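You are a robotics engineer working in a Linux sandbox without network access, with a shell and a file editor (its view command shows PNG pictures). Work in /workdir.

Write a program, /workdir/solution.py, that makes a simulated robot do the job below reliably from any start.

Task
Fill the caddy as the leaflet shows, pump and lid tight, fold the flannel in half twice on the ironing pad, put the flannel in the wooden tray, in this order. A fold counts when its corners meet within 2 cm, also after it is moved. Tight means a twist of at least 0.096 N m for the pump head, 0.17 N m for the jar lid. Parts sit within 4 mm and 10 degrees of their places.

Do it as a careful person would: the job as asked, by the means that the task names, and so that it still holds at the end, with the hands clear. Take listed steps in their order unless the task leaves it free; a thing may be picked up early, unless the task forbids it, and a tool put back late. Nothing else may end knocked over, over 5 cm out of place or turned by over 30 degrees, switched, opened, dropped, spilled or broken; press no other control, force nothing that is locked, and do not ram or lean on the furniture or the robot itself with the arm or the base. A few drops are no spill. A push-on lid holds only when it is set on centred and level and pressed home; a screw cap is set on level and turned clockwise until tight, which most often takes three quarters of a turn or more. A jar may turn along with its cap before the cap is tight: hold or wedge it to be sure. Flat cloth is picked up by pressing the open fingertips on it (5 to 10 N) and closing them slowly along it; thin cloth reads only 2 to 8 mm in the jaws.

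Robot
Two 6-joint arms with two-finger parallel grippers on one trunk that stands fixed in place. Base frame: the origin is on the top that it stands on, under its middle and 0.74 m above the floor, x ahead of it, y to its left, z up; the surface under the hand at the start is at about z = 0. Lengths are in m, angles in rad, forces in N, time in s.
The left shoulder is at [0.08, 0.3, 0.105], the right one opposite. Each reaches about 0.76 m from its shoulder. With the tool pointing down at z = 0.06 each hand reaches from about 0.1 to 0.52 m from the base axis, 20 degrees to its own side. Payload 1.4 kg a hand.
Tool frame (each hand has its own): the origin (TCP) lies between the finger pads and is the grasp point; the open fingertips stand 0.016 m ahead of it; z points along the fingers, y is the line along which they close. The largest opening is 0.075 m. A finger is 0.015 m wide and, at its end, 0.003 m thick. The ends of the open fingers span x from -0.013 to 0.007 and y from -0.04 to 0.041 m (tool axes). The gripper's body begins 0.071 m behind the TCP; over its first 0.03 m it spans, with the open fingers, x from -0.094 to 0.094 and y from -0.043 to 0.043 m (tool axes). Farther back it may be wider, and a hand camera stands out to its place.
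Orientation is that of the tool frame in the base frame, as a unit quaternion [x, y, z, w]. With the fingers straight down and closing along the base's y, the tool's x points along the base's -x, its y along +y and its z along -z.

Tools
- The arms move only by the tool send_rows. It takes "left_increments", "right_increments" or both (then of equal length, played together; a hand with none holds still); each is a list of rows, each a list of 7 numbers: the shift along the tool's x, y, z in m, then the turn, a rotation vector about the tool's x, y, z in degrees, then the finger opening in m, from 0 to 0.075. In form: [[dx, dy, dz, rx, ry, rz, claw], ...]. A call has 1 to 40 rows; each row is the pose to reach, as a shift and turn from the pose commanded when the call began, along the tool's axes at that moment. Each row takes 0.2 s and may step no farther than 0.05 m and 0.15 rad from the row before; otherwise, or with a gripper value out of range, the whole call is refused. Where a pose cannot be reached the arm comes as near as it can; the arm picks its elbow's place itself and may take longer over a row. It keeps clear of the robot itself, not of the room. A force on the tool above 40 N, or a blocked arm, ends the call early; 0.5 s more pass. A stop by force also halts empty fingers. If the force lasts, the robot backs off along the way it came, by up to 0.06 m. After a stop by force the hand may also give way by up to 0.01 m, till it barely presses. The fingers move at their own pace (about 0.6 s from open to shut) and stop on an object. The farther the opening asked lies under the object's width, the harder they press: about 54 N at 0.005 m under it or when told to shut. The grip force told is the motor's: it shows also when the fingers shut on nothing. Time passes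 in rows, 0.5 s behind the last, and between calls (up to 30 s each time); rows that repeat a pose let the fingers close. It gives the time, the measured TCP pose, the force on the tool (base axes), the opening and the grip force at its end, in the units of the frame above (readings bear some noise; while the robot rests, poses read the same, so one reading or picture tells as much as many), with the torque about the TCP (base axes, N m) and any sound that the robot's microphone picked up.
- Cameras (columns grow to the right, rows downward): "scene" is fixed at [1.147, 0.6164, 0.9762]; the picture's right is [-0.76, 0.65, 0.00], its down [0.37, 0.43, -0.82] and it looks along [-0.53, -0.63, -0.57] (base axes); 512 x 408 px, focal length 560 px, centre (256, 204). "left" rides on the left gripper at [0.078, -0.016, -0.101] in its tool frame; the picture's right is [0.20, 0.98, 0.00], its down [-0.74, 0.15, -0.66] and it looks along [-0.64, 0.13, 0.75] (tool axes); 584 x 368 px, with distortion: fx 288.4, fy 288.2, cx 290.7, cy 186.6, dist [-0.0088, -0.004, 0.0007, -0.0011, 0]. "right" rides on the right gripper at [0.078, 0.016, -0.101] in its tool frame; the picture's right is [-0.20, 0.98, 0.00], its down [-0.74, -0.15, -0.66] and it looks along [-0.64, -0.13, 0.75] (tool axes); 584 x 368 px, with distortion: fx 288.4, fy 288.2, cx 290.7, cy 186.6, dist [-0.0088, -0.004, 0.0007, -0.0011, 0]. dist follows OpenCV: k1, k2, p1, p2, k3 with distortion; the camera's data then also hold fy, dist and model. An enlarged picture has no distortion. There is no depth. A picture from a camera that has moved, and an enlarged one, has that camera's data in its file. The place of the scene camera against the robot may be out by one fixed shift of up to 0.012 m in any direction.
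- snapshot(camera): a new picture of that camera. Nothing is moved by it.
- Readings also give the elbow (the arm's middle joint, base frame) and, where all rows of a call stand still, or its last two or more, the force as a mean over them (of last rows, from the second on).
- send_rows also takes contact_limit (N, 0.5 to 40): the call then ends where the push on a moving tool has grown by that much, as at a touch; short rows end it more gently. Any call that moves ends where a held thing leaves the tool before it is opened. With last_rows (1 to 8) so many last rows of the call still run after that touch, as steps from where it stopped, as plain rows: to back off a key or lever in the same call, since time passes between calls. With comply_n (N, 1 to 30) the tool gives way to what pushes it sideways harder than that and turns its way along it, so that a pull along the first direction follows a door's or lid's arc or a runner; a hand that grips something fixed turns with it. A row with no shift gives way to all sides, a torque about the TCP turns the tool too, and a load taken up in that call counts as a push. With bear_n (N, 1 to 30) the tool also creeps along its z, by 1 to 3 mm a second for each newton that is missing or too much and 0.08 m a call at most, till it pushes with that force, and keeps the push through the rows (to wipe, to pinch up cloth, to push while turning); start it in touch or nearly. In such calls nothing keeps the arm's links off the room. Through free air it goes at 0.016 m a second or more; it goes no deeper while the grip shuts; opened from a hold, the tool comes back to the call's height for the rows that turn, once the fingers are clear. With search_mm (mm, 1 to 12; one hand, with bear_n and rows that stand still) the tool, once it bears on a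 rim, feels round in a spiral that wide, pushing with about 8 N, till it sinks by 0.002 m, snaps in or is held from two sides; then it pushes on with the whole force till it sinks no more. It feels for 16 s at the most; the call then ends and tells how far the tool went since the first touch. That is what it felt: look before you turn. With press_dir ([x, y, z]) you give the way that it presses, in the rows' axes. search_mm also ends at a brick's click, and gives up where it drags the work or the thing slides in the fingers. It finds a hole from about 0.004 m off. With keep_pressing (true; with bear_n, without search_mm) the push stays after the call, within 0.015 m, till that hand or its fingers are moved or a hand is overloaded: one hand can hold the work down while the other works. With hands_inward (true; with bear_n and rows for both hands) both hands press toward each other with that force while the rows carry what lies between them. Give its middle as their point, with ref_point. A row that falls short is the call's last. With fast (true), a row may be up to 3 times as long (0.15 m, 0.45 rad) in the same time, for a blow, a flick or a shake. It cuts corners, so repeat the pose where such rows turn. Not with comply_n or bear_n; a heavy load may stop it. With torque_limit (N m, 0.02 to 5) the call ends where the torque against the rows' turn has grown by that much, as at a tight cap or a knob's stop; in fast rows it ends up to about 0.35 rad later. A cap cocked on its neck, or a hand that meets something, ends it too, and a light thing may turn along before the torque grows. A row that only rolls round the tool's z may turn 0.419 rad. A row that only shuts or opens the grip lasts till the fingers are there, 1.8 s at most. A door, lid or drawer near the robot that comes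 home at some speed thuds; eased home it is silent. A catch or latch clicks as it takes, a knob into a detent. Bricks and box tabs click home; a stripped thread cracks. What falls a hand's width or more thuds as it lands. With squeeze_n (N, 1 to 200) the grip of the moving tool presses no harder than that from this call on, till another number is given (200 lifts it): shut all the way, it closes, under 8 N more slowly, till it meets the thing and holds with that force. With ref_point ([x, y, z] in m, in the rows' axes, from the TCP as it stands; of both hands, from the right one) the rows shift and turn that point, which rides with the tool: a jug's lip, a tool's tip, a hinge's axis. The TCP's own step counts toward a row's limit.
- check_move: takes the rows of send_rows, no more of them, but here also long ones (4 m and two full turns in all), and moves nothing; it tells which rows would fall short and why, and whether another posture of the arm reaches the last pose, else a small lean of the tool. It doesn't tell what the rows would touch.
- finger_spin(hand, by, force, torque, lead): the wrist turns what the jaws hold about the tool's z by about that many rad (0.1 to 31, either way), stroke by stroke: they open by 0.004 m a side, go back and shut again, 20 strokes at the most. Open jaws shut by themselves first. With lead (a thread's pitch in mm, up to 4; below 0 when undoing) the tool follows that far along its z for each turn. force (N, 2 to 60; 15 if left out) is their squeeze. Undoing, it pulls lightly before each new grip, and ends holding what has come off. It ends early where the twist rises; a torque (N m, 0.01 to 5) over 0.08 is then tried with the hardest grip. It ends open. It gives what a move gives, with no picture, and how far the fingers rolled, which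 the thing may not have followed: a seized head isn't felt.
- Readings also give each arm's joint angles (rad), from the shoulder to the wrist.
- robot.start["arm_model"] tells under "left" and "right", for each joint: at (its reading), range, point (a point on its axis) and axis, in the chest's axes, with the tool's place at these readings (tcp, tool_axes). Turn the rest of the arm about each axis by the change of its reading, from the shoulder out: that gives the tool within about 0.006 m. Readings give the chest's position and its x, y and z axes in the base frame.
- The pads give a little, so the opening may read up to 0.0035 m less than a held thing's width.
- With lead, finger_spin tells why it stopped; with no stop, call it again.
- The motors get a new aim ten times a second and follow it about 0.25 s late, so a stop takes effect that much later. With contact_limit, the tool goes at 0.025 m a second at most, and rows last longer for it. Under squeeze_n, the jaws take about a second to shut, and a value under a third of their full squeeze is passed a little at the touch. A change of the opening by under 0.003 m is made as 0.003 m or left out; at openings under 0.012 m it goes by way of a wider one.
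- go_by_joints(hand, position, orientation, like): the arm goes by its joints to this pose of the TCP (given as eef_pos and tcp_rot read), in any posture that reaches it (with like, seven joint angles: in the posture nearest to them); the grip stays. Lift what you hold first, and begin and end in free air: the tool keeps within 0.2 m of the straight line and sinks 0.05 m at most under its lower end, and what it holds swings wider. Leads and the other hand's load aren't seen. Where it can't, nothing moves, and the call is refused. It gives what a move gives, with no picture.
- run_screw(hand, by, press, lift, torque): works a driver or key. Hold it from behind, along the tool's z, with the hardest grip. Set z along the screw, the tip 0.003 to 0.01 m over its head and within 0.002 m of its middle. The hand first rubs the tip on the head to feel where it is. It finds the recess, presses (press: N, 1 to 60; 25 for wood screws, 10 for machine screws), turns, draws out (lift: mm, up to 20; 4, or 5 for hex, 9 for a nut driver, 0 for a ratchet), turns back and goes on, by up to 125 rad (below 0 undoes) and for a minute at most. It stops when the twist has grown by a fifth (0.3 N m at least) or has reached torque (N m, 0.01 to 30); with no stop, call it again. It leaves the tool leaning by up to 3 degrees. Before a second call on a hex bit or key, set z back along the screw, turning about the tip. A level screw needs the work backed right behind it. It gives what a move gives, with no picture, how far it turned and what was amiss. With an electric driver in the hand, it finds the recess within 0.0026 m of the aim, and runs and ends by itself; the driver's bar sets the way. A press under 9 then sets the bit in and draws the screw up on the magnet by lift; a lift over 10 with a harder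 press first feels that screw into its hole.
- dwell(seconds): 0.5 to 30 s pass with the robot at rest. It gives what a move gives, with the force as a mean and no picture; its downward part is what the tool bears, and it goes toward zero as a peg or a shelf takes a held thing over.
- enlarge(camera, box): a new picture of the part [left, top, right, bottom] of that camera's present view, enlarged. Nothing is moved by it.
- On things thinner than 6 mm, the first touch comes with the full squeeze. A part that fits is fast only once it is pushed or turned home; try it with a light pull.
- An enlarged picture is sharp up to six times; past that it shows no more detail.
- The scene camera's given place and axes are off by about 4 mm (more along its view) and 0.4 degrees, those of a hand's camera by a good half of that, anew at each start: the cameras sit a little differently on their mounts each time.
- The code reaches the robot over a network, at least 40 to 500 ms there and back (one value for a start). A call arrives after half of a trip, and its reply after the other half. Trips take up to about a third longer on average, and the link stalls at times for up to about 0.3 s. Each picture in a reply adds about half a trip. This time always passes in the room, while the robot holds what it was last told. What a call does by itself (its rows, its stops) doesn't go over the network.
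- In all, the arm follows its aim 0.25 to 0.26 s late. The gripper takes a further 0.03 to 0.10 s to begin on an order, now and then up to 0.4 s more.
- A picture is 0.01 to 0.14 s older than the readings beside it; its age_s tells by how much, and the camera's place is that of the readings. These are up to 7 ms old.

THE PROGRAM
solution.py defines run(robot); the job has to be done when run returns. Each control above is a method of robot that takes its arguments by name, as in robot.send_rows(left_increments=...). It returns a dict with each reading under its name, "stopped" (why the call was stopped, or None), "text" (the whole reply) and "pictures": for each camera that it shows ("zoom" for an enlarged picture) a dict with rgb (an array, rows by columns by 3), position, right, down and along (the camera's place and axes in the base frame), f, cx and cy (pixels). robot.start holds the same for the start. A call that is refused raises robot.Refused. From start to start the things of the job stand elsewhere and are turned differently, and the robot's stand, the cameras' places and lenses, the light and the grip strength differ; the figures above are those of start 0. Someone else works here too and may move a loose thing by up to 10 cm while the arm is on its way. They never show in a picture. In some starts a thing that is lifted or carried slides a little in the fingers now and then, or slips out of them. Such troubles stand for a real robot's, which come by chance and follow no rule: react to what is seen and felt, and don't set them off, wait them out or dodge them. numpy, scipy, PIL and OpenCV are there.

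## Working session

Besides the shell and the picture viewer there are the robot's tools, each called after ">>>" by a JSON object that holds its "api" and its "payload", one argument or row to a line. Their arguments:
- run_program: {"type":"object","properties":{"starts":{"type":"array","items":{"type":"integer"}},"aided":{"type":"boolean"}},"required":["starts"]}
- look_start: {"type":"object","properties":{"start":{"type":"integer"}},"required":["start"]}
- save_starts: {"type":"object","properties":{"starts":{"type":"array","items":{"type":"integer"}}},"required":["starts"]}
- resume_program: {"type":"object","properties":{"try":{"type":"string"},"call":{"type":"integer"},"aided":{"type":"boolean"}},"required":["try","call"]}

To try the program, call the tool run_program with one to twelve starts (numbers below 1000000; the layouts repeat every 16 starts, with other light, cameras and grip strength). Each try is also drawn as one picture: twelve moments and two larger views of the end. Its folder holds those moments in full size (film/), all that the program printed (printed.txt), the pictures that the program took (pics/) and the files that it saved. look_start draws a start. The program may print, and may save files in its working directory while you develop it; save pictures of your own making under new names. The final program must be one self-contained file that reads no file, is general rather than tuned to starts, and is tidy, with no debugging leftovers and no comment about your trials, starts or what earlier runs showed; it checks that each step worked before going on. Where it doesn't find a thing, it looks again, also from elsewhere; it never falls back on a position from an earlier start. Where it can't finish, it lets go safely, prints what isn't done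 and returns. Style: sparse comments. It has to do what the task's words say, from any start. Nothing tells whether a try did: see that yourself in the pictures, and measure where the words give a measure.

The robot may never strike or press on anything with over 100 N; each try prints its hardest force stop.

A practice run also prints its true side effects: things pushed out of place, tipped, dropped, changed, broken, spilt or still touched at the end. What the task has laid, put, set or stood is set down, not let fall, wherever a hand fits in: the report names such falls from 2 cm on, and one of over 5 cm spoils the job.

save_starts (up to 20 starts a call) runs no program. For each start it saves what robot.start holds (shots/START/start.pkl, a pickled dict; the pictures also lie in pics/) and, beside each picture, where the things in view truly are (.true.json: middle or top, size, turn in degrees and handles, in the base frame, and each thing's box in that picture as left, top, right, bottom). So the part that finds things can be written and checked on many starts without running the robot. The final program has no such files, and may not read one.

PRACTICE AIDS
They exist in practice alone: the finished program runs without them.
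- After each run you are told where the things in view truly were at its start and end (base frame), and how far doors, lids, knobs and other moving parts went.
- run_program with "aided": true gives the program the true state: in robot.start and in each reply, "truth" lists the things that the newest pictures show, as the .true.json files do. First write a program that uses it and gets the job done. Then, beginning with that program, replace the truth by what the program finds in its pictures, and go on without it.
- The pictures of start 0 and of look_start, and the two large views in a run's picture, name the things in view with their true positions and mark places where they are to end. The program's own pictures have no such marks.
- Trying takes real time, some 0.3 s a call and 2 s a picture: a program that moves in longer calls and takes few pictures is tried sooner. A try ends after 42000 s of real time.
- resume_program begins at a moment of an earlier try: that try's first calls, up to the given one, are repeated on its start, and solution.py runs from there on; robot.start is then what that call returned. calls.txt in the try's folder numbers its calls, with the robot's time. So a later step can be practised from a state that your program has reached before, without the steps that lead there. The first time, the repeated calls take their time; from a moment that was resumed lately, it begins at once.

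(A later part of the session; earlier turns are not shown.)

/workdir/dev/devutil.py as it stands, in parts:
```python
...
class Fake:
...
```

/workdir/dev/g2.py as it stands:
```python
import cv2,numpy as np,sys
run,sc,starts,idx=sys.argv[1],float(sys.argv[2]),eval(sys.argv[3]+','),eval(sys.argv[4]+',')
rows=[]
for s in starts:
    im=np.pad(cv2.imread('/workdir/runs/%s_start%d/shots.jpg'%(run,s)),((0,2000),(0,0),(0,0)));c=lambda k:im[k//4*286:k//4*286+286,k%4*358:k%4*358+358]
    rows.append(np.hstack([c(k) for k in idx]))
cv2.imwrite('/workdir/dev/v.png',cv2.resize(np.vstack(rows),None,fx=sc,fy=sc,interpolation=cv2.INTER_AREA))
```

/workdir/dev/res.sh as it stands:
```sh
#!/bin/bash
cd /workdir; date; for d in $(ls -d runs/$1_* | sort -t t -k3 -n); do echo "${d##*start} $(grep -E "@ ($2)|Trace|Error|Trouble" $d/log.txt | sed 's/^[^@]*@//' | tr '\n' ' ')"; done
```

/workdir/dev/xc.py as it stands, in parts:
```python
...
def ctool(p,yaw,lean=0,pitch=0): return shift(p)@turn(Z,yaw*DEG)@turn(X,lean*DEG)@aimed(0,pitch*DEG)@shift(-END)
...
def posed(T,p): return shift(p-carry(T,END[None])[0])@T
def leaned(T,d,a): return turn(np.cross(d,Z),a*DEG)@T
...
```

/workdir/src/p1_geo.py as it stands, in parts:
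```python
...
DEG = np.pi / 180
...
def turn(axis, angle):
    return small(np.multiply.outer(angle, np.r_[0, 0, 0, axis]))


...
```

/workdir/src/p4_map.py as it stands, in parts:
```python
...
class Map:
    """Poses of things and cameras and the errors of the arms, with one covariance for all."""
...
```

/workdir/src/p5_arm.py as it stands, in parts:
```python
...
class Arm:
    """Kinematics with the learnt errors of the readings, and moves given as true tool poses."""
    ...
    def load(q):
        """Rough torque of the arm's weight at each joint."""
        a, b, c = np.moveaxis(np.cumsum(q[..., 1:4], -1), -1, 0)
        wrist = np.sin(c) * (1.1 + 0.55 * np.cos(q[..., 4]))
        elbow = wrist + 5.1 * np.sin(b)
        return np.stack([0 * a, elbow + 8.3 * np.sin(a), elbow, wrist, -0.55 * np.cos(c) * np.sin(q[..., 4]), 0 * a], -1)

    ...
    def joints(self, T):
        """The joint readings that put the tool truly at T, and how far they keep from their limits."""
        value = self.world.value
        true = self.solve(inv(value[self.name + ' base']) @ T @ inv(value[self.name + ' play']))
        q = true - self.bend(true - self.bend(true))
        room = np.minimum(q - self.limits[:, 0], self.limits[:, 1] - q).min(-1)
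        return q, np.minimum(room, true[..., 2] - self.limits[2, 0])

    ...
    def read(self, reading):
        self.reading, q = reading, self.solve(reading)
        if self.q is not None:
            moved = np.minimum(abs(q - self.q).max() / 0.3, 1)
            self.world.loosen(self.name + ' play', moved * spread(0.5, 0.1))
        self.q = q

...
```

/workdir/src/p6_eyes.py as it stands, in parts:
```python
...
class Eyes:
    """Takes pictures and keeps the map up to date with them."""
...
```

>>> {"api": "run_program", "payload": {
  "starts": [0,1,2,3,4,5,7,9],
  "aided": true
}}

```text
start 0: the program ran to its end; ended at 179 s after 94 calls; force stops 0; side effects: none; picture: runs/024_start0/film.png
truly, at the start (base frame, m): dispenser bottle middle [0.331, -0.718, 0.049], turned 115.0 degrees; hand cream jar middle [0.336, -0.536, 0.021], turned 95.0 degrees; tealight holder middle [0.423, -0.653, 0.017], turned 89.0 degrees; red tealight middle [0.422, -0.572, 0.008], turned 62.0 degrees; amber glass shade middle [0.423, -0.491, 0.028], turned 89.0 degrees; soap dish middle [0.496, -0.669, 0.008], turned -173.0 degrees; slatted soap rest middle [0.335, -0.472, 0.008], turned 90.0 degrees; honey soap middle [0.495, -0.511, 0.011], turned 171.0 degrees; pump head middle [0.351, -0.62, 0.051], turned 95.0 degrees; jar lid middle [0.415, -0.771, 0.007], turned 91.0 degrees; flannel middle [0.324, -0.249, 0.025], its own corners [[0.48, -0.384, 0.026], [0.459, -0.103, 0.027], [0.176, -0.119, 0.025], [0.197, -0.4, 0.025]], 100% lying open; ironing pad top [0.325, -0.25, 0.022], turned 92.0 degrees; wooden tray top [0.231, 0.061, 0.005], turned 82.0 degrees; bamboo caddy middle [0.23, -0.615, 0.009], turned 90.0 degrees; caddy leaflet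 middle [0.059, -0.654, 0.133], turned 90.0 degrees; pump block middle [0.344, -0.621, 0.027], turned 95.0 degrees
truly, at the end (base frame, m): dispenser bottle middle [0.331, -0.718, 0.049], turned 115.0 degrees; hand cream jar middle [0.336, -0.536, 0.021], turned 95.0 degrees; tealight holder middle [0.423, -0.653, 0.017], turned 89.0 degrees; red tealight middle [0.422, -0.572, 0.008], turned 62.0 degrees; amber glass shade middle [0.423, -0.491, 0.028], turned 89.0 degrees; soap dish middle [0.496, -0.669, 0.008], turned -173.0 degrees; slatted soap rest middle [0.335, -0.472, 0.008], turned 90.0 degrees; honey soap middle [0.495, -0.511, 0.011], turned 171.0 degrees; pump head middle [0.351, -0.62, 0.051], turned 95.0 degrees; jar lid middle [0.415, -0.771, 0.007], turned 91.0 degrees; flannel middle [0.355, -0.211, 0.033], its own corners [[0.402, -0.287, 0.034], [0.399, -0.285, 0.029], [0.443, -0.261, 0.025], [0.425, -0.274, 0.037]], 31% lying open; ironing pad top [0.31, -0.25, 0.022], turned 92.0 degrees; wooden tray top [0.231, 0.061, 0.005], turned 82.0 degrees; ironing pad middle [0.31, -0.25, 0.011], turned 92.0 degrees; wooden tray middle [0.231, 0.061, 0.015], turned 82.0 degrees; pump block middle [0.344, -0.621, 0.027], turned 95.0 degrees

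start 1: the program ran to its end; ended at 160 s after 97 calls; force stops 0; side effects: none; picture: runs/024_start1/film.png
truly, at the start (base frame, m): dispenser bottle middle [0.283, -0.778, 0.049], turned 113.0 degrees; hand cream jar middle [0.275, -0.604, 0.021], turned 82.0 degrees; tealight holder middle [0.37, -0.695, 0.017], turned 90.0 degrees; red tealight middle [0.434, -0.636, 0.008], turned 73.0 degrees; amber glass shade middle [0.367, -0.556, 0.028], turned 75.0 degrees; soap dish middle [0.455, -0.785, 0.008], turned 179.0 degrees; slatted soap rest middle [0.285, -0.522, 0.008], turned 90.0 degrees; honey soap middle [0.448, -0.557, 0.011], turned -158.0 degrees; pump head middle [0.301, -0.697, 0.051], turned 98.0 degrees; jar lid middle [0.382, -0.774, 0.007], turned 91.0 degrees; flannel middle [0.297, -0.3, 0.025], its own corners [[0.462, -0.425, 0.026], [0.424, -0.146, 0.027], [0.142, -0.18, 0.025], [0.181, -0.459, 0.025]], 100% lying open; ironing pad top [0.299, -0.301, 0.022], turned 95.0 degrees; wooden tray top [0.23, 0.028, 0.005], turned 89.0 degrees; bamboo caddy middle [0.18, -0.665, 0.009], turned 90.0 degrees; caddy leaflet middle [-0.06, -0.607, 0.133], turned 81.0 degrees; pump block middle [0.295, -0.698, 0.027], turned 98.0 degrees
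truly, at the end (base frame, m): dispenser bottle middle [0.283, -0.778, 0.049], turned 113.0 degrees; hand cream jar middle [0.275, -0.604, 0.021], turned 82.0 degrees; tealight holder middle [0.37, -0.695, 0.017], turned 90.0 degrees; red tealight middle [0.434, -0.636, 0.008], turned 73.0 degrees; amber glass shade middle [0.367, -0.556, 0.028], turned 75.0 degrees; soap dish middle [0.455, -0.785, 0.008], turned 179.0 degrees; slatted soap rest middle [0.285, -0.522, 0.008], turned 90.0 degrees; honey soap middle [0.448, -0.557, 0.011], turned -158.0 degrees; pump head middle [0.301, -0.697, 0.051], turned 98.0 degrees; jar lid middle [0.382, -0.774, 0.007], turned 91.0 degrees; flannel middle [0.349, -0.272, 0.039], its own corners [[0.436, -0.308, 0.025], [0.408, -0.272, 0.074], [0.413, -0.291, 0.06], [0.435, -0.281, 0.027]], 25% lying open; ironing pad top [0.299, -0.301, 0.022], turned 96.0 degrees; ironing pad middle [0.299, -0.301, 0.011], turned 96.0 degrees; wooden tray middle [0.23, 0.028, 0.015], turned 89.0 degrees

start 2: the program ran to its end; ended at 183 s after 93 calls; force stops 0; side effects: none; picture: runs/024_start2/film.png
truly, at the start (base frame, m): dispenser bottle middle [0.325, -0.729, 0.049], turned 102.0 degrees; hand cream jar middle [0.349, -0.558, 0.021], turned 85.0 degrees; tealight holder middle [0.42, -0.645, 0.017], turned 90.0 degrees; red tealight middle [0.42, -0.585, 0.008], turned 90.0 degrees; amber glass shade middle [0.433, -0.519, 0.028], turned 72.0 degrees; soap dish middle [0.504, -0.678, 0.008], turned 171.0 degrees; slatted soap rest middle [0.344, -0.487, 0.008], turned 85.0 degrees; honey soap middle [0.51, -0.549, 0.011], turned -178.0 degrees; pump head middle [0.345, -0.637, 0.051], turned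 105.0 degrees; jar lid middle [0.416, -0.758, 0.007], turned 69.0 degrees; flannel middle [0.319, -0.263, 0.025], its own corners [[0.473, -0.4, 0.026], [0.458, -0.119, 0.027], [0.174, -0.13, 0.025], [0.19, -0.411, 0.025]], 100% lying open; ironing pad top [0.321, -0.264, 0.022], turned 91.0 degrees; wooden tray top [0.23, 0.053, 0.005], turned 79.0 degrees; bamboo caddy middle [0.23, -0.615, 0.009], turned 90.0 degrees; pump block middle [0.339, -0.638, 0.027], turned 105.0 degrees; caddy leaflet middle [-0.012, -0.643, 0.133], turned 91.0 degrees
truly, at the end (base frame, m): dispenser bottle middle [0.325, -0.729, 0.049], turned 102.0 degrees; hand cream jar middle [0.349, -0.558, 0.021], turned 85.0 degrees; tealight holder middle [0.42, -0.645, 0.017], turned 90.0 degrees; red tealight middle [0.42, -0.585, 0.008], turned 90.0 degrees; amber glass shade middle [0.433, -0.519, 0.028], turned 72.0 degrees; soap dish middle [0.504, -0.678, 0.008], turned 171.0 degrees; slatted soap rest middle [0.344, -0.487, 0.008], turned 85.0 degrees; honey soap middle [0.51, -0.549, 0.011], turned -178.0 degrees; pump head middle [0.345, -0.637, 0.051], turned 105.0 degrees; jar lid middle [0.416, -0.758, 0.007], turned 69.0 degrees; flannel middle [0.341, -0.235, 0.036], its own corners [[0.385, -0.302, 0.034], [0.381, -0.326, 0.025], [0.398, -0.284, 0.025], [0.392, -0.303, 0.037]], 29% lying open; ironing pad top [0.321, -0.264, 0.022], turned 91.0 degrees; wooden tray top [0.23, 0.053, 0.005], turned 79.0 degrees; ironing pad middle [0.321, -0.264, 0.011], turned 91.0 degrees; wooden tray middle [0.23, 0.053, 0.015], turned 79.0 degrees; pump block middle [0.339, -0.638, 0.027], turned 105.0 degrees

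start 3: the program ran to its end; ended at 165 s after 95 calls; force stops 0; side effects: none; picture: runs/024_start3/film.png
truly, at the start (base frame, m): dispenser bottle middle [0.351, -0.719, 0.049], turned 86.0 degrees; hand cream jar middle [0.326, -0.539, 0.021], turned 94.0 degrees; tealight holder middle [0.42, -0.645, 0.017], turned 90.0 degrees; red tealight middle [0.42, -0.585, 0.008], turned 90.0 degrees; amber glass shade middle [0.429, -0.517, 0.028], turned 86.0 degrees; soap dish middle [0.497, -0.669, 0.008], turned 178.0 degrees; slatted soap rest middle [0.345, -0.467, 0.008], turned 88.0 degrees; honey soap middle [0.505, -0.552, 0.011], turned 168.0 degrees; pump head middle [0.342, -0.618, 0.051], turned 81.0 degrees; jar lid middle [0.448, -0.753, 0.007], turned 89.0 degrees; flannel middle [0.293, -0.262, 0.025], its own corners [[0.444, -0.402, 0.026], [0.434, -0.121, 0.027], [0.15, -0.127, 0.025], [0.16, -0.408, 0.025]], 100% lying open; ironing pad top [0.294, -0.263, 0.022], turned 90.0 degrees; wooden tray top [0.255, 0.064, 0.005], turned 81.0 degrees; bamboo caddy middle [0.23, -0.615, 0.009], turned 90.0 degrees; pump block middle [0.336, -0.617, 0.027], turned 81.0 degrees; caddy leaflet middle [-0.015, -0.64, 0.133], turned 81.0 degrees
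truly, at the end (base frame, m): dispenser bottle middle [0.351, -0.719, 0.049], turned 86.0 degrees; hand cream jar middle [0.326, -0.539, 0.021], turned 94.0 degrees; tealight holder middle [0.42, -0.645, 0.017], turned 90.0 degrees; red tealight middle [0.42, -0.585, 0.008], turned 90.0 degrees; amber glass shade middle [0.429, -0.517, 0.028], turned 86.0 degrees; soap dish middle [0.497, -0.669, 0.008], turned 178.0 degrees; slatted soap rest middle [0.345, -0.467, 0.008], turned 88.0 degrees; honey soap middle [0.505, -0.552, 0.011], turned 168.0 degrees; pump head middle [0.342, -0.618, 0.051], turned 81.0 degrees; jar lid middle [0.448, -0.753, 0.007], turned 89.0 degrees; flannel middle [0.369, -0.269, 0.034], its own corners [[0.425, -0.303, 0.025], [0.43, -0.335, 0.032], [0.452, -0.356, 0.025], [0.442, -0.296, 0.025]], 35% lying open; ironing pad top [0.285, -0.202, 0.022], turned 94.0 degrees; ironing pad middle [0.285, -0.202, 0.011], turned 94.0 degrees; wooden tray middle [0.249, 0.085, 0.015], turned 85.0 degrees; pump block middle [0.336, -0.617, 0.027], turned 81.0 degrees; bamboo caddy middle [0.23, -0.615, 0.009], turned 90.0 degrees

start 4: the program ran to its end; ended at 101 s after 49 calls; force stops 0; side effects: none; picture: runs/024_start4/film.png
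truly, at the start (base frame, m): dispenser bottle middle [0.33, -0.739, 0.049], turned 98.0 degrees; hand cream jar middle [0.321, -0.55, 0.021], turned 84.0 degrees; tealight holder middle [0.414, -0.646, 0.017], turned 94.0 degrees; red tealight middle [0.411, -0.562, 0.008], turned 96.0 degrees; amber glass shade middle [0.42, -0.48, 0.028], turned 79.0 degrees; soap dish middle [0.501, -0.695, 0.008], turned 161.0 degrees; slatted soap rest middle [0.335, -0.472, 0.008], turned 90.0 degrees; honey soap middle [0.505, -0.492, 0.011], turned -162.0 degrees; pump head middle [0.339, -0.631, 0.051], turned 87.0 degrees; jar lid middle [0.413, -0.769, 0.007], turned 82.0 degrees; flannel middle [0.31, -0.254, 0.025], its own corners [[0.457, -0.399, 0.026], [0.455, -0.118, 0.027], [0.172, -0.114, 0.025], [0.173, -0.396, 0.025]], 100% lying open; ironing pad top [0.311, -0.255, 0.022], turned 88.0 degrees; wooden tray top [0.363, 0.072, 0.005], turned 78.0 degrees; bamboo caddy middle [0.23, -0.615, 0.009], turned 90.0 degrees; caddy leaflet middle [0.022, -0.671, 0.133], turned 99.0 degrees; pump block middle [0.333, -0.63, 0.027], turned 87.0 degrees
truly, at the end (base frame, m): dispenser bottle middle [0.33, -0.739, 0.049], turned 98.0 degrees; hand cream jar middle [0.321, -0.55, 0.021], turned 84.0 degrees; tealight holder middle [0.414, -0.646, 0.017], turned 94.0 degrees; red tealight middle [0.411, -0.562, 0.008], turned 96.0 degrees; amber glass shade middle [0.42, -0.48, 0.028], turned 79.0 degrees; soap dish middle [0.501, -0.695, 0.008], turned 161.0 degrees; slatted soap rest middle [0.335, -0.472, 0.008], turned 90.0 degrees; honey soap middle [0.505, -0.492, 0.011], turned -162.0 degrees; pump head middle [0.339, -0.631, 0.051], turned 87.0 degrees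; jar lid middle [0.413, -0.769, 0.007], turned 82.0 degrees; flannel middle [0.384, -0.254, 0.029], its own corners [[0.43, -0.403, 0.026], [0.444, -0.122, 0.025], [0.459, -0.116, 0.041], [0.453, -0.39, 0.029]], 56% lying open; ironing pad top [0.311, -0.255, 0.022], turned 88.0 degrees; wooden tray top [0.363, 0.072, 0.005], turned 78.0 degrees; ironing pad middle [0.311, -0.255, 0.011], turned 88.0 degrees; wooden tray middle [0.363, 0.072, 0.015], turned 78.0 degrees; pump block middle [0.333, -0.63, 0.027], turned 87.0 degrees
st*(i==0),**o): log('@ STOP',arms[0].reply['stopped'][:90]);return False
           ~~~~^^^^^^^^^^^^^^^^^^^^^^^^^^^^^^^^^^^^^^^^^^^^^^^^^^^
  File "solution.py", line 1483, in play
    r=arms[0].robot.send_rows(**{a.name+'_increments':x for a,x in zip(arms,rows)},**o)
  File "solution.py", line 1408, in g
    r=f(**k);STATE['calls']+=1;s.note(r)
           ~~~~~~~~~~~~^^
Refused: row 1 steps farther than a row can; nothing moved

start 5: the program ran to its end; ended at 185 s after 98 calls; force stops 0; side effects: none; picture: runs/024_start5/film.png
truly, at the start (base frame, m): dispenser bottle middle [0.344, -0.704, 0.049], turned 110.0 degrees; hand cream jar middle [0.33, -0.542, 0.021], turned 86.0 degrees; tealight holder middle [0.422, -0.648, 0.017], turned 89.0 degrees; red tealight middle [0.437, -0.567, 0.008], turned 52.0 degrees; amber glass shade middle [0.429, -0.47, 0.028], turned 73.0 degrees; soap dish middle [0.502, -0.695, 0.008], turned -170.0 degrees; slatted soap rest middle [0.338, -0.457, 0.008], turned 84.0 degrees; honey soap middle [0.513, -0.497, 0.011], turned 167.0 degrees; pump head middle [0.348, -0.619, 0.051], turned 93.0 degrees; jar lid middle [0.423, -0.746, 0.007], turned 97.0 degrees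; flannel middle [0.309, -0.246, 0.025], its own corners [[0.465, -0.381, 0.026], [0.446, -0.101, 0.027], [0.162, -0.115, 0.025], [0.181, -0.396, 0.025]], 100% lying open; ironing pad top [0.31, -0.247, 0.022], turned 91.0 degrees; wooden tray top [0.295, 0.084, 0.005], turned 77.0 degrees; bamboo caddy middle [0.23, -0.615, 0.009], turned 90.0 degrees; pump block middle [0.342, -0.619, 0.027], turned 93.0 degrees; caddy leaflet middle [0.002, -0.656, 0.133], turned 100.0 degrees
truly, at the end (base frame, m): dispenser bottle middle [0.344, -0.704, 0.049], turned 110.0 degrees; hand cream jar middle [0.33, -0.542, 0.021], turned 86.0 degrees; tealight holder middle [0.422, -0.648, 0.017], turned 89.0 degrees; red tealight middle [0.437, -0.567, 0.008], turned 52.0 degrees; amber glass shade middle [0.429, -0.47, 0.028], turned 73.0 degrees; soap dish middle [0.502, -0.695, 0.008], turned -170.0 degrees; slatted soap rest middle [0.338, -0.457, 0.008], turned 84.0 degrees; honey soap middle [0.513, -0.497, 0.011], turned 167.0 degrees; pump head middle [0.348, -0.619, 0.051], turned 93.0 degrees; jar lid middle [0.423, -0.746, 0.007], turned 97.0 degrees; flannel middle [0.384, -0.261, 0.038], its own corners [[0.434, -0.317, 0.025], [0.438, -0.265, 0.069], [0.476, -0.281, 0.047], [0.459, -0.304, 0.025]], 26% lying open; ironing pad top [0.304, -0.246, 0.022], turned 92.0 degrees; wooden tray top [0.295, 0.084, 0.005], turned 77.0 degrees; ironing pad middle [0.304, -0.246, 0.011], turned 92.0 degrees; wooden tray middle [0.295, 0.084, 0.015], turned 77.0 degrees; pump block middle [0.342, -0.619, 0.027], turned 93.0 degrees

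start 7: the program ran to its end; ended at 176 s after 97 calls; force stops 0; side effects: wr face cloth is still touched; picture: runs/024_start7/film.png
truly, at the start (base frame, m): dispenser bottle middle [0.333, -0.716, 0.049], turned 86.0 degrees; hand cream jar middle [0.352, -0.552, 0.021], turned 91.0 degrees; tealight holder middle [0.409, -0.647, 0.017], turned 85.0 degrees; red tealight middle [0.414, -0.581, 0.008], turned 95.0 degrees; amber glass shade middle [0.431, -0.51, 0.028], turned 100.0 degrees; soap dish middle [0.496, -0.726, 0.008], turned 179.0 degrees; slatted soap rest middle [0.351, -0.488, 0.008], turned 92.0 degrees; honey soap middle [0.514, -0.53, 0.011], turned 173.0 degrees; pump head middle [0.327, -0.627, 0.051], turned 90.0 degrees; jar lid middle [0.41, -0.717, 0.007], turned 90.0 degrees; flannel middle [0.294, -0.261, 0.025], its own corners [[0.449, -0.398, 0.026], [0.432, -0.117, 0.027], [0.149, -0.129, 0.025], [0.165, -0.41, 0.025]], 100% lying open; ironing pad top [0.295, -0.262, 0.022], turned 91.0 degrees; wooden tray top [0.348, 0.072, 0.005], turned 123.0 degrees; bamboo caddy middle [0.23, -0.615, 0.009], turned 90.0 degrees; pump block middle [0.321, -0.627, 0.027], turned 90.0 degrees; caddy leaflet middle [0.011, -0.652, 0.133], turned 90.0 degrees
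truly, at the end (base frame, m): dispenser bottle middle [0.333, -0.716, 0.049], turned 86.0 degrees; hand cream jar middle [0.352, -0.552, 0.021], turned 91.0 degrees; tealight holder middle [0.409, -0.647, 0.017], turned 85.0 degrees; red tealight middle [0.414, -0.581, 0.008], turned 95.0 degrees; amber glass shade middle [0.431, -0.51, 0.028], turned 100.0 degrees; soap dish middle [0.496, -0.726, 0.008], turned 179.0 degrees; slatted soap rest middle [0.351, -0.488, 0.008], turned 92.0 degrees; honey soap middle [0.514, -0.53, 0.011], turned 173.0 degrees; pump head middle [0.327, -0.627, 0.051], turned 90.0 degrees; jar lid middle [0.41, -0.717, 0.007], turned 90.0 degrees; flannel middle [0.366, -0.295, 0.037], its own corners [[0.424, -0.34, 0.025], [0.419, -0.354, 0.08], [0.413, -0.387, 0.025], [0.438, -0.327, 0.027]], 28% lying open; ironing pad top [0.293, -0.247, 0.022], turned 93.0 degrees; wooden tray top [0.348, 0.072, 0.005], turned 123.0 degrees; ironing pad middle [0.293, -0.247, 0.011], turned 93.0 degrees; wooden tray middle [0.348, 0.072, 0.015], turned 123.0 degrees; pump block middle [0.321, -0.627, 0.027], turned 90.0 degrees

start 9: the program ran to its end; ended at 80 s after 49 calls; force stops 0; side effects: none; picture: runs/024_start9/film.png
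truly, at the start (base frame, m): dispenser bottle middle [0.281, -0.802, 0.049], turned 83.0 degrees; hand cream jar middle [0.271, -0.609, 0.021], turned 88.0 degrees; tealight holder middle [0.365, -0.698, 0.017], turned 89.0 degrees; red tealight middle [0.369, -0.622, 0.008], turned 78.0 degrees; amber glass shade middle [0.383, -0.537, 0.028], turned 81.0 degrees; soap dish middle [0.45, -0.766, 0.008], turned 173.0 degrees; slatted soap rest middle [0.281, -0.537, 0.008], turned 84.0 degrees; honey soap middle [0.441, -0.649, 0.011], turned 157.0 degrees; pump head middle [0.292, -0.682, 0.051], turned 92.0 degrees; jar lid middle [0.369, -0.805, 0.007], turned 70.0 degrees; flannel middle [0.312, -0.304, 0.025], its own corners [[0.474, -0.432, 0.026], [0.442, -0.153, 0.027], [0.159, -0.181, 0.025], [0.191, -0.46, 0.025]], 100% lying open; ironing pad top [0.313, -0.305, 0.022], turned 94.0 degrees; wooden tray top [0.19, 0.039, 0.005], turned 94.0 degrees; bamboo caddy middle [0.18, -0.665, 0.009], turned 90.0 degrees; caddy leaflet middle [-0.083, -0.624, 0.133], turned 91.0 degrees; pump block middle [0.285, -0.682, 0.027], turned 92.0 degrees
truly, at the end (base frame, m): dispenser bottle middle [0.281, -0.802, 0.049], turned 83.0 degrees; hand cream jar middle [0.271, -0.609, 0.021], turned 88.0 degrees; tealight holder middle [0.365, -0.698, 0.017], turned 89.0 degrees; red tealight middle [0.369, -0.622, 0.008], turned 78.0 degrees; amber glass shade middle [0.383, -0.537, 0.028], turned 81.0 degrees; soap dish middle [0.45, -0.766, 0.008], turned 173.0 degrees; slatted soap rest middle [0.281, -0.537, 0.008], turned 84.0 degrees; honey soap middle [0.441, -0.649, 0.011], turned 157.0 degrees; pump head middle [0.292, -0.682, 0.051], turned 92.0 degrees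; jar lid middle [0.369, -0.805, 0.007], turned 70.0 degrees; flannel middle [0.381, -0.301, 0.029], its own corners [[0.451, -0.438, 0.026], [0.425, -0.158, 0.027], [0.423, -0.162, 0.044], [0.469, -0.432, 0.027]], 51% lying open; ironing pad top [0.313, -0.305, 0.022], turned 94.0 degrees; ironing pad middle [0.313, -0.305, 0.011], turned 94.0 degrees; wooden tray middle [0.19, 0.039, 0.015], turned 94.0 degrees; pump block middle [0.285, -0.682, 0.027], turned 92.0 degrees
st*(i==0),**o): log('@ STOP',arms[0].reply['stopped'][:90]);return False
           ~~~~^^^^^^^^^^^^^^^^^^^^^^^^^^^^^^^^^^^^^^^^^^^^^^^^^^^
  File "solution.py", line 1483, in play
    r=arms[0].robot.send_rows(**{a.name+'_increments':x for a,x in zip(arms,rows)},**o)
  File "solution.py", line 1408, in g
    r=f(**k);STATE['calls']+=1;s.note(r)
           ~~~~~~~~~~~~^^
Refused: row 1 steps farther than a row can; nothing moved
```

```bash
cd /workdir; for s in 0 1 2 3 4 5 7 9; do echo == $s; grep -E "@ (FOLD|STOP|PUSH|END|EDGE)" runs/024_start$s/log.txt | sed 's/^[^@]*@//' | cut -c1-150; done; python dev/g2.py 024 .55 0,1,2,5,7 2,3,4,5,6,8,9,12
```

```text
== 0
 FOLD1 [[30,10,1],[27,4,8]]
 PUSH far0 z [21,23] c0 moved [-10,0] -> [[32,10,3],[27,4,7]]
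 PUSH far1 z [25,24] c0 moved [-3,2] -> [[31,12,3],[26,5,6]]
 PUSH side z [24,23] c0 moved [0,0] -> [[31,11,3],[26,5,7]]
 FOLD2 0 [[7,-4,37],[-15,-16,32],[-15,-5,25],[23,25,25]] 56
 PUSH end z [24,24] c0 moved [3,15] -> [[6,-2,38],[-13,-12,33],[-16,-6,26],[23,19,25]]
 PUSH end z [24,24] c0 moved [-3,9] -> [[8,3,38],[-15,-9,35],[-17,-8,29],[24,14,25]]
 PUSH open z [24,25] c0 moved [-4,-3] -> [[8,2,37],[-16,-9,34],[-19,-7,29],[27,14,25]]
 END 50
== 1
 FOLD1 [[22,27,3],[-11,16,5]]
 PUSH far0 z [23,20] c0 moved [-1,1] -> [[19,26,2],[-11,16,5]]
 PUSH far1 z [24,20] c0 moved [0,0] -> [[19,26,2],[-11,16,4]]
 PUSH side z [25,20] c0 moved [0,0] -> [[19,26,2],[-11,7,3]]
 EDGE held [58,-56]
 FOLD2 1 [[17,4,26],[-1,-24,25],[-7,16,57],[-9,4,60]] 40
 PUSH end z [25,21] c0 moved [4,42] -> [[17,5,26],[2,-24,26],[-11,16,58],[-7,2,59]]
 PUSH end z [29,29] c0 moved [1,8] -> [[18,4,27],[2,-25,26],[-13,20,72],[-8,1,61]]
 PUSH open z [24,22] c0 moved [0,3] -> [[13,5,27],[10,-22,25],[-12,18,74],[-10,-1,60]]
 END 46
== 2
 FOLD1 [[21,-6,4],[12,-14,17]]
 PUSH far0 z [24,22] c0 moved [-1,0] -> [[18,-6,2],[12,-14,17]]
 PUSH far1 z [22,23] c0 moved [0,0] -> [[18,-6,2],[11,-14,12]]
 PUSH side z [25,22] c0 moved [1,0] -> [[17,-5,2],[12,-14,12]]
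 FOLD2 0 [[3,-2,40],[-5,0,34],[-12,-22,25],[13,24,25]] 52
 PUSH end z [23,23] c0 moved [-1,5] -> [[4,-1,38],[-4,1,33],[-14,-21,25],[14,20,25]]
 PUSH end z [25,23] c0 moved [-2,3] -> [[5,2,37],[-4,2,33],[-17,-23,25],[16,18,25]]
 PUSH open z [24,23] c0 moved [-23,-3] -> [[3,1,37],[-4,2,34],[-9,-22,25],[10,19,25]]
 END 45
== 3
 FOLD1 [[24,-2,4],[33,-9,1]]
 PUSH far0 z [23,22] c0 moved [-4,1] -> [[18,-3,4],[33,-8,1]]
 PUSH far1 z [24,22] c0 moved [0,0] -> [[22,-2,3],[33,-7,1]]
 PUSH side z [23,22] c0 moved [0,0] -> [[22,-2,3],[33,-7,1]]
 EDGE held [52,-58]
 FOLD2 1 [[11,26,25],[-10,22,25],[-12,-12,31],[11,-36,25]] 62
 PUSH end z [24,23] c0 moved [4,32] -> [[9,26,25],[-12,20,25],[-10,-12,31],[12,-35,25]]
 PUSH end z [24,23] c0 moved [5,41] -> [[9,26,25],[-11,21,25],[-10,-12,31],[13,-34,25]]
 PUSH open z [24,24] c0 moved [-3,-1] -> [[6,26,25],[-12,20,25],[-8,-12,32],[14,-34,25]]
 END 61
== 4
 FOLD1 [[-79,86,10],[15,7,16]]
 PUSH brush z [39,38] c0 moved [0,0] -> [[24,14,5],[15,7,16]]
 PUSH far0 z [24,22] c0 moved [1,0] -> [[22,14,3],[15,7,16]]
 STOP',arms[0].reply['stopped'][:90]);return False
== 5
 FOLD1 [[26,3,2],[30,-3,0]]
 PUSH far0 z [23,22] c0 moved [-1,0] -> [[5,5,1],[30,-1,0]]
 PUSH far1 z [21,21] c0 moved [-1,2] -> [[26,5,0],[31,2,0]]
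 PUSH side z [21,20] c0 moved [0,-1] -> [[26,6,0],[30,2,0]]
 EDGE held [50,-62]
 FOLD2 1 [[9,-12,25],[-16,-22,25],[-12,20,61],[19,15,55]] 51
 PUSH end z [23,23] c0 moved [3,31] -> [[12,-16,25],[-14,-27,26],[-16,23,58],[17,20,48]]
 PUSH end z [30,30] c0 moved [-2,18] -> [[8,-17,25],[-17,-26,25],[-13,29,64],[22,13,47]]
 PUSH open z [24,23] c0 moved [-8,-3] -> [[7,-13,25],[-19,-25,25],[-13,27,69],[25,10,47]]
 END 55
== 7
 FOLD1 [[26,16,1],[-4,10,5]]
 PUSH far0 z [23,21] c0 moved [-1,0] -> [[25,17,1],[-4,10,5]]
 PUSH far1 z [23,21] c0 moved [0,0] -> [[25,17,1],[-4,10,5]]
 PUSH side z [22,21] c0 moved [0,0] -> [[25,17,1],[-4,5,5]]
 EDGE held [49,-56]
 FOLD2 1 [[23,43,26],[-1,22,25],[-5,-14,35],[-17,-51,20]] 103
 PUSH end z [25,23] c0 moved [5,39] -> [[18,23,27],[-5,11,26],[-6,-2,29],[-7,-33,34]]
 PUSH end z [25,25] c0 moved [0,-1] -> [[20,26,26],[-1,13,25],[5,-1,31],[-24,-38,25]]
 PUSH open z [25,22] c0 moved [-9,-5] -> [[16,24,27],[1,12,25],[-5,-2,80],[-12,-34,25]]
 END 65
== 9
 FOLD1 [[23,5,4],[-2,-4,17]]
 PUSH far0 z [23,22] c0 moved [0,1] -> [[18,4,1],[-2,-4,17]]
 PUSH far1 z [73,73] c0 moved [0,0] -> [[18,4,1],[-2,-4,17]]
 STOP',arms[0].reply['stopped'][:90]);return False
```

View /workdir/dev/v.png

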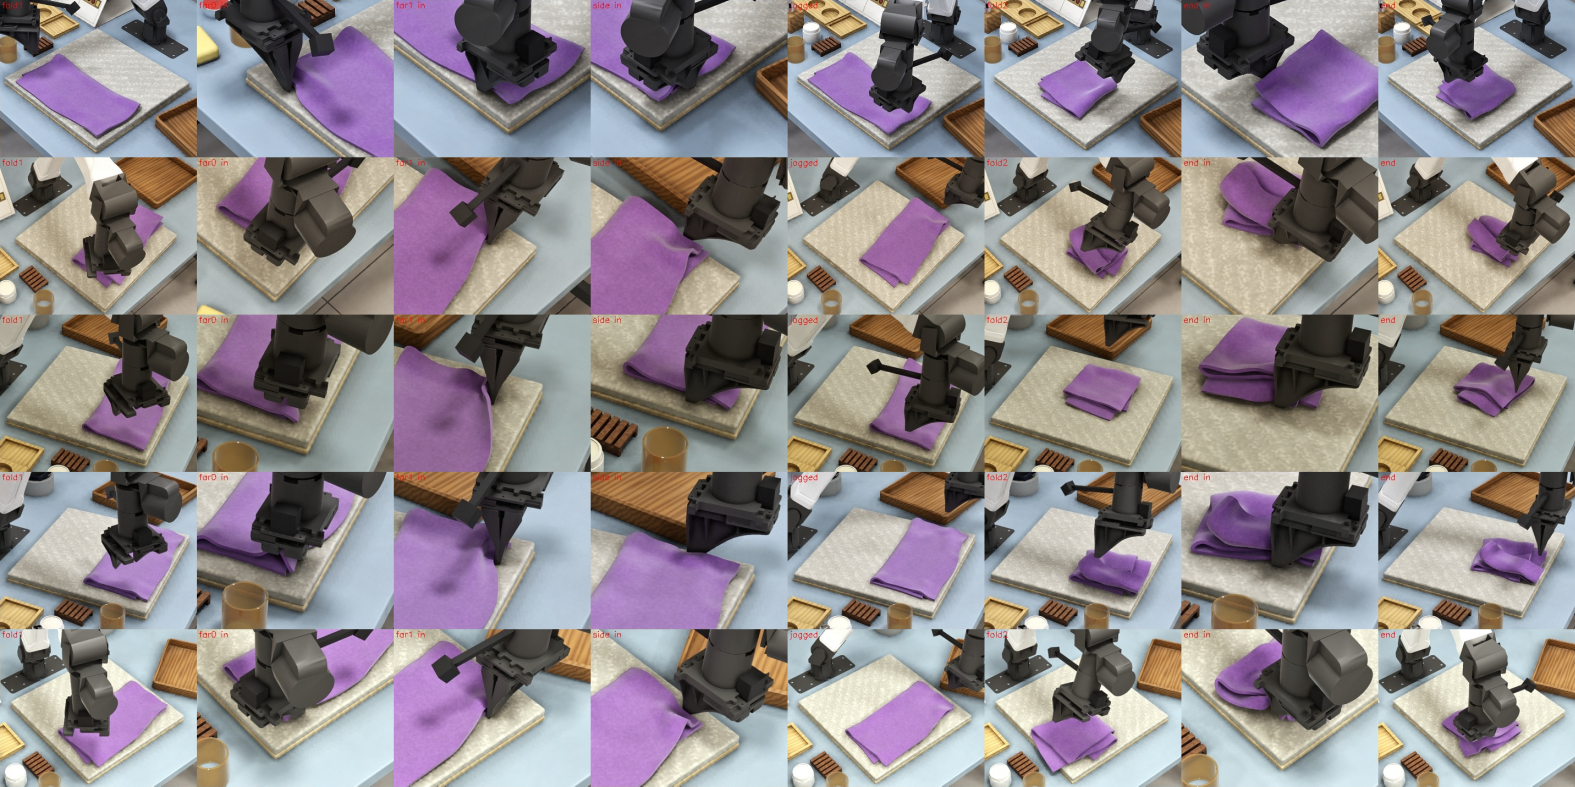

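```bash
cd /workdir; cat dev/lib.py; cat > dev/k1.py <<'EOF'
exec(open('/workdir/dev/lib.py').read())
STATE={};exec(open('/workdir/dev/xc.py').read())
st=pickle.load(open('/workdir/shots/0/start.pkl','rb'));w=Map();e=Eyes(Fake(st),w);R,L=Arm(Fake(st),'right',w),Arm(Fake(st),'left',w)
print(np.degrees(R.limits).round())
def rng(arm,p,d,yaws,extra=np.eye(4)):
    ok=[a for a in range(-80,81,5) if max(arm.joints(posed(leaned(extra@ctool(p,y),d,a),np.array(p)))[1] for y in yaws)>.12]
    return '%d..%d'%(ok[0],ok[-1]) if ok else '-'
print('left, closing along x, tilt toward -y by b, range of tilt toward +x')
for b in (15,25,35):
  for z in (.025,.1,.17):
    print(b,z,[[rng(L,[x,y,z],X,(90,-90),turn(np.cross(-Y,Z),b*DEG)) for x in (.24,.31,.38,.44)] for y in (-.14,-.2)])
print('right')
for z in (.025,.1,.17): print(z,[[rng(R,[x,y,z],X,(90,-90)) for x in (.24,.31,.38,.44)] for y in (-.34,-.4)])
print('right, lean toward +y')
for z in (.025,.1): print(z,[[rng(R,[x,y,z],Y,(0,)) for x in (.22,.28,.34,.4)] for y in (-.12,-.25,-.4)])
EOF
python dev/k1.py; sed -n 1,60p src/p2_shapes.py | grep -n -A12 "FINGER\|def hand_pieces" | head -60; grep -n -A14 "^FINGER\|def hand_pieces" src/p2_shapes.py
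```

```text
import glob,pickle,json,time,sys,os
exec(''.join(open(f).read() for f in sorted(glob.glob('/workdir/src/p*.py'))))
exec(open('/workdir/dev/devutil.py').read())
[[-148.  173.]
 [ -88.  118.]
 [   7.  161.]
 [ -74.  102.]
 [ -88.   88.]
 [-118.  118.]]
left, closing along x, tilt toward -y by b, range of tilt toward +x
15 0.025 [['-20..80', '-5..80', '10..80', '25..80'], ['10..80', '20..80', '30..80', '40..80']]
15 0.1 [['0..80', '10..80', '25..80', '35..80'], ['30..80', '35..80', '45..80', '50..80']]
15 0.17 [['25..80', '30..80', '35..80', '45..80'], ['50..80', '50..80', '55..80', '60..80']]
25 0.025 [['-40..80', '-20..80', '0..80', '10..80'], ['-20..80', '0..80', '15..80', '30..80']]
25 0.1 [['-25..80', '-5..80', '10..80', '20..80'], ['0..80', '15..80', '25..80', '35..80']]
25 0.17 [['0..80', '10..80', '25..80', '35..80'], ['25..80', '30..80', '40..80', '50..80']]
35 0.025 [['-60..80', '-40..80', '-15..80', '0..80'], ['-50..80', '-20..80', '0..80', '15..80']]
35 0.1 [['-50..80', '-25..80', '-5..80', '10..80'], ['-30..80', '-5..80', '10..80', '25..80']]
35 0.17 [['-30..80', '-5..80', '10..80', '20..80'], ['0..80', '15..80', '25..80', '35..80']]
right
0.025 [['-30..45', '-25..45', '-15..55', '-10..70'], ['-30..80', '-25..60', '-15..75', '-10..75']]
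0.1 [['-5..75', '-5..65', '-5..70', '0..80'], ['-10..80', '-5..70', '-5..80', '0..80']]
0.17 [['15..80', '10..80', '10..80', '10..80'], ['15..80', '10..80', '10..80', '10..80']]
right, lean toward +y
0.025 [['-30..80', '-25..80', '-20..80', '-15..80'], ['-50..75', '-50..70', '-45..65', '-40..65'], ['-80..40', '-80..40', '-75..35', '-75..30']]
0.1 [['-10..80', '-10..80', '-5..80', '5..80'], ['-20..45', '-25..50', '-20..50', '-5..45'], ['-65..15', '-70..15', '-70..10', '-65..0']]
192:FINGER_EDGES = Shape([line((4.4, 0.3, 16.2), (5.15, 2.7, 16), step=0.6),
193-                      line((5.15, 2.7, 16), (5.35, 7.5, -11.5)), line((5.35, 7.5, -11.5), (5.5, 23.6, -50.2)),
194-                      line((-6.2, 0.1, 15.2), (-24.75, 0.45, -5.5)), line((-24.75, 0.45, -5.5), (-50, 2.4, -33.3))])
195:FINGER = [
196-    [(5, 0, 16), (5, 3, 16), (-7, 0, 16), (-7, 3, 16), (6, 0, -11), (6, 7.5, -11), (-30, 0, -11), (-30, 7, -11)],
197-    [(6, 0, -11), (6, 7.5, -11), (-30, 0, -11), (-30, 7, -11), (6, 0, -50), (6, 24, -50), (-68, 2, -51),
198-     (-68, 22, -51)],
199-    [(x, y, z) for x, inner in ((7, 0), (-70, 2), (-94, 8)) for y in (inner, 25) for z in (-53, -80)]]
200-PALM = [(x, y, z) for x in (7, -94) for y in (-43, 43) for z in (-70, -101)]
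201-
202-
203-def drum(a, b, r):
204-    a, b = np.array(a, float), np.array(b, float)
205-    u = unit(np.cross(b - a, X if abs(unit(b - a)[0]) < 0.9 else Y))
206-    angles = np.arange(8)[:, None] * np.pi / 4
207-    rim = 1.04 * r * (np.cos(angles) * u + np.sin(angles) * np.cross(unit(b - a), u))
208-    return np.vstack([a + rim, b + rim])
209-
--
211:def hand_pieces(side):
212-    lens = [(x, 16 * side + y, z) for x, z in ((68, -111), (86, -92), (104, -111), (86, -131)) for y in (-15, 15)]
213-    return [PALM, lens, drum((-44, 0, -90), (-44, 0, -200), 32), drum((-20, 8 * side, -120), (80, 16 * side, -120), 13)]
214-
215-
216-# The links, each with the joint whose frame it rides on.
217-LINKS = [(0, drum((0, 0, -105), (0, 0, 40), 50)), (1, drum((0, 0, 0), (0, 0, 290), 42)),
218-         (2, drum((30, 0, -10), (-80, 0, 20), 45)), (2, drum((-58, 0, 15), (3, 0, 285), 40)),
219-         (3, drum((0, 0, 0), (-70, 0, 74), 35)), (3, drum((-100, 0, 74), (0, 0, 74), 33))]
220-
221-
222-def skin(corners, step):
223-    """Points spread over the surface of a convex piece."""
224-    corners = np.array(corners, float)
225-    points = []
```

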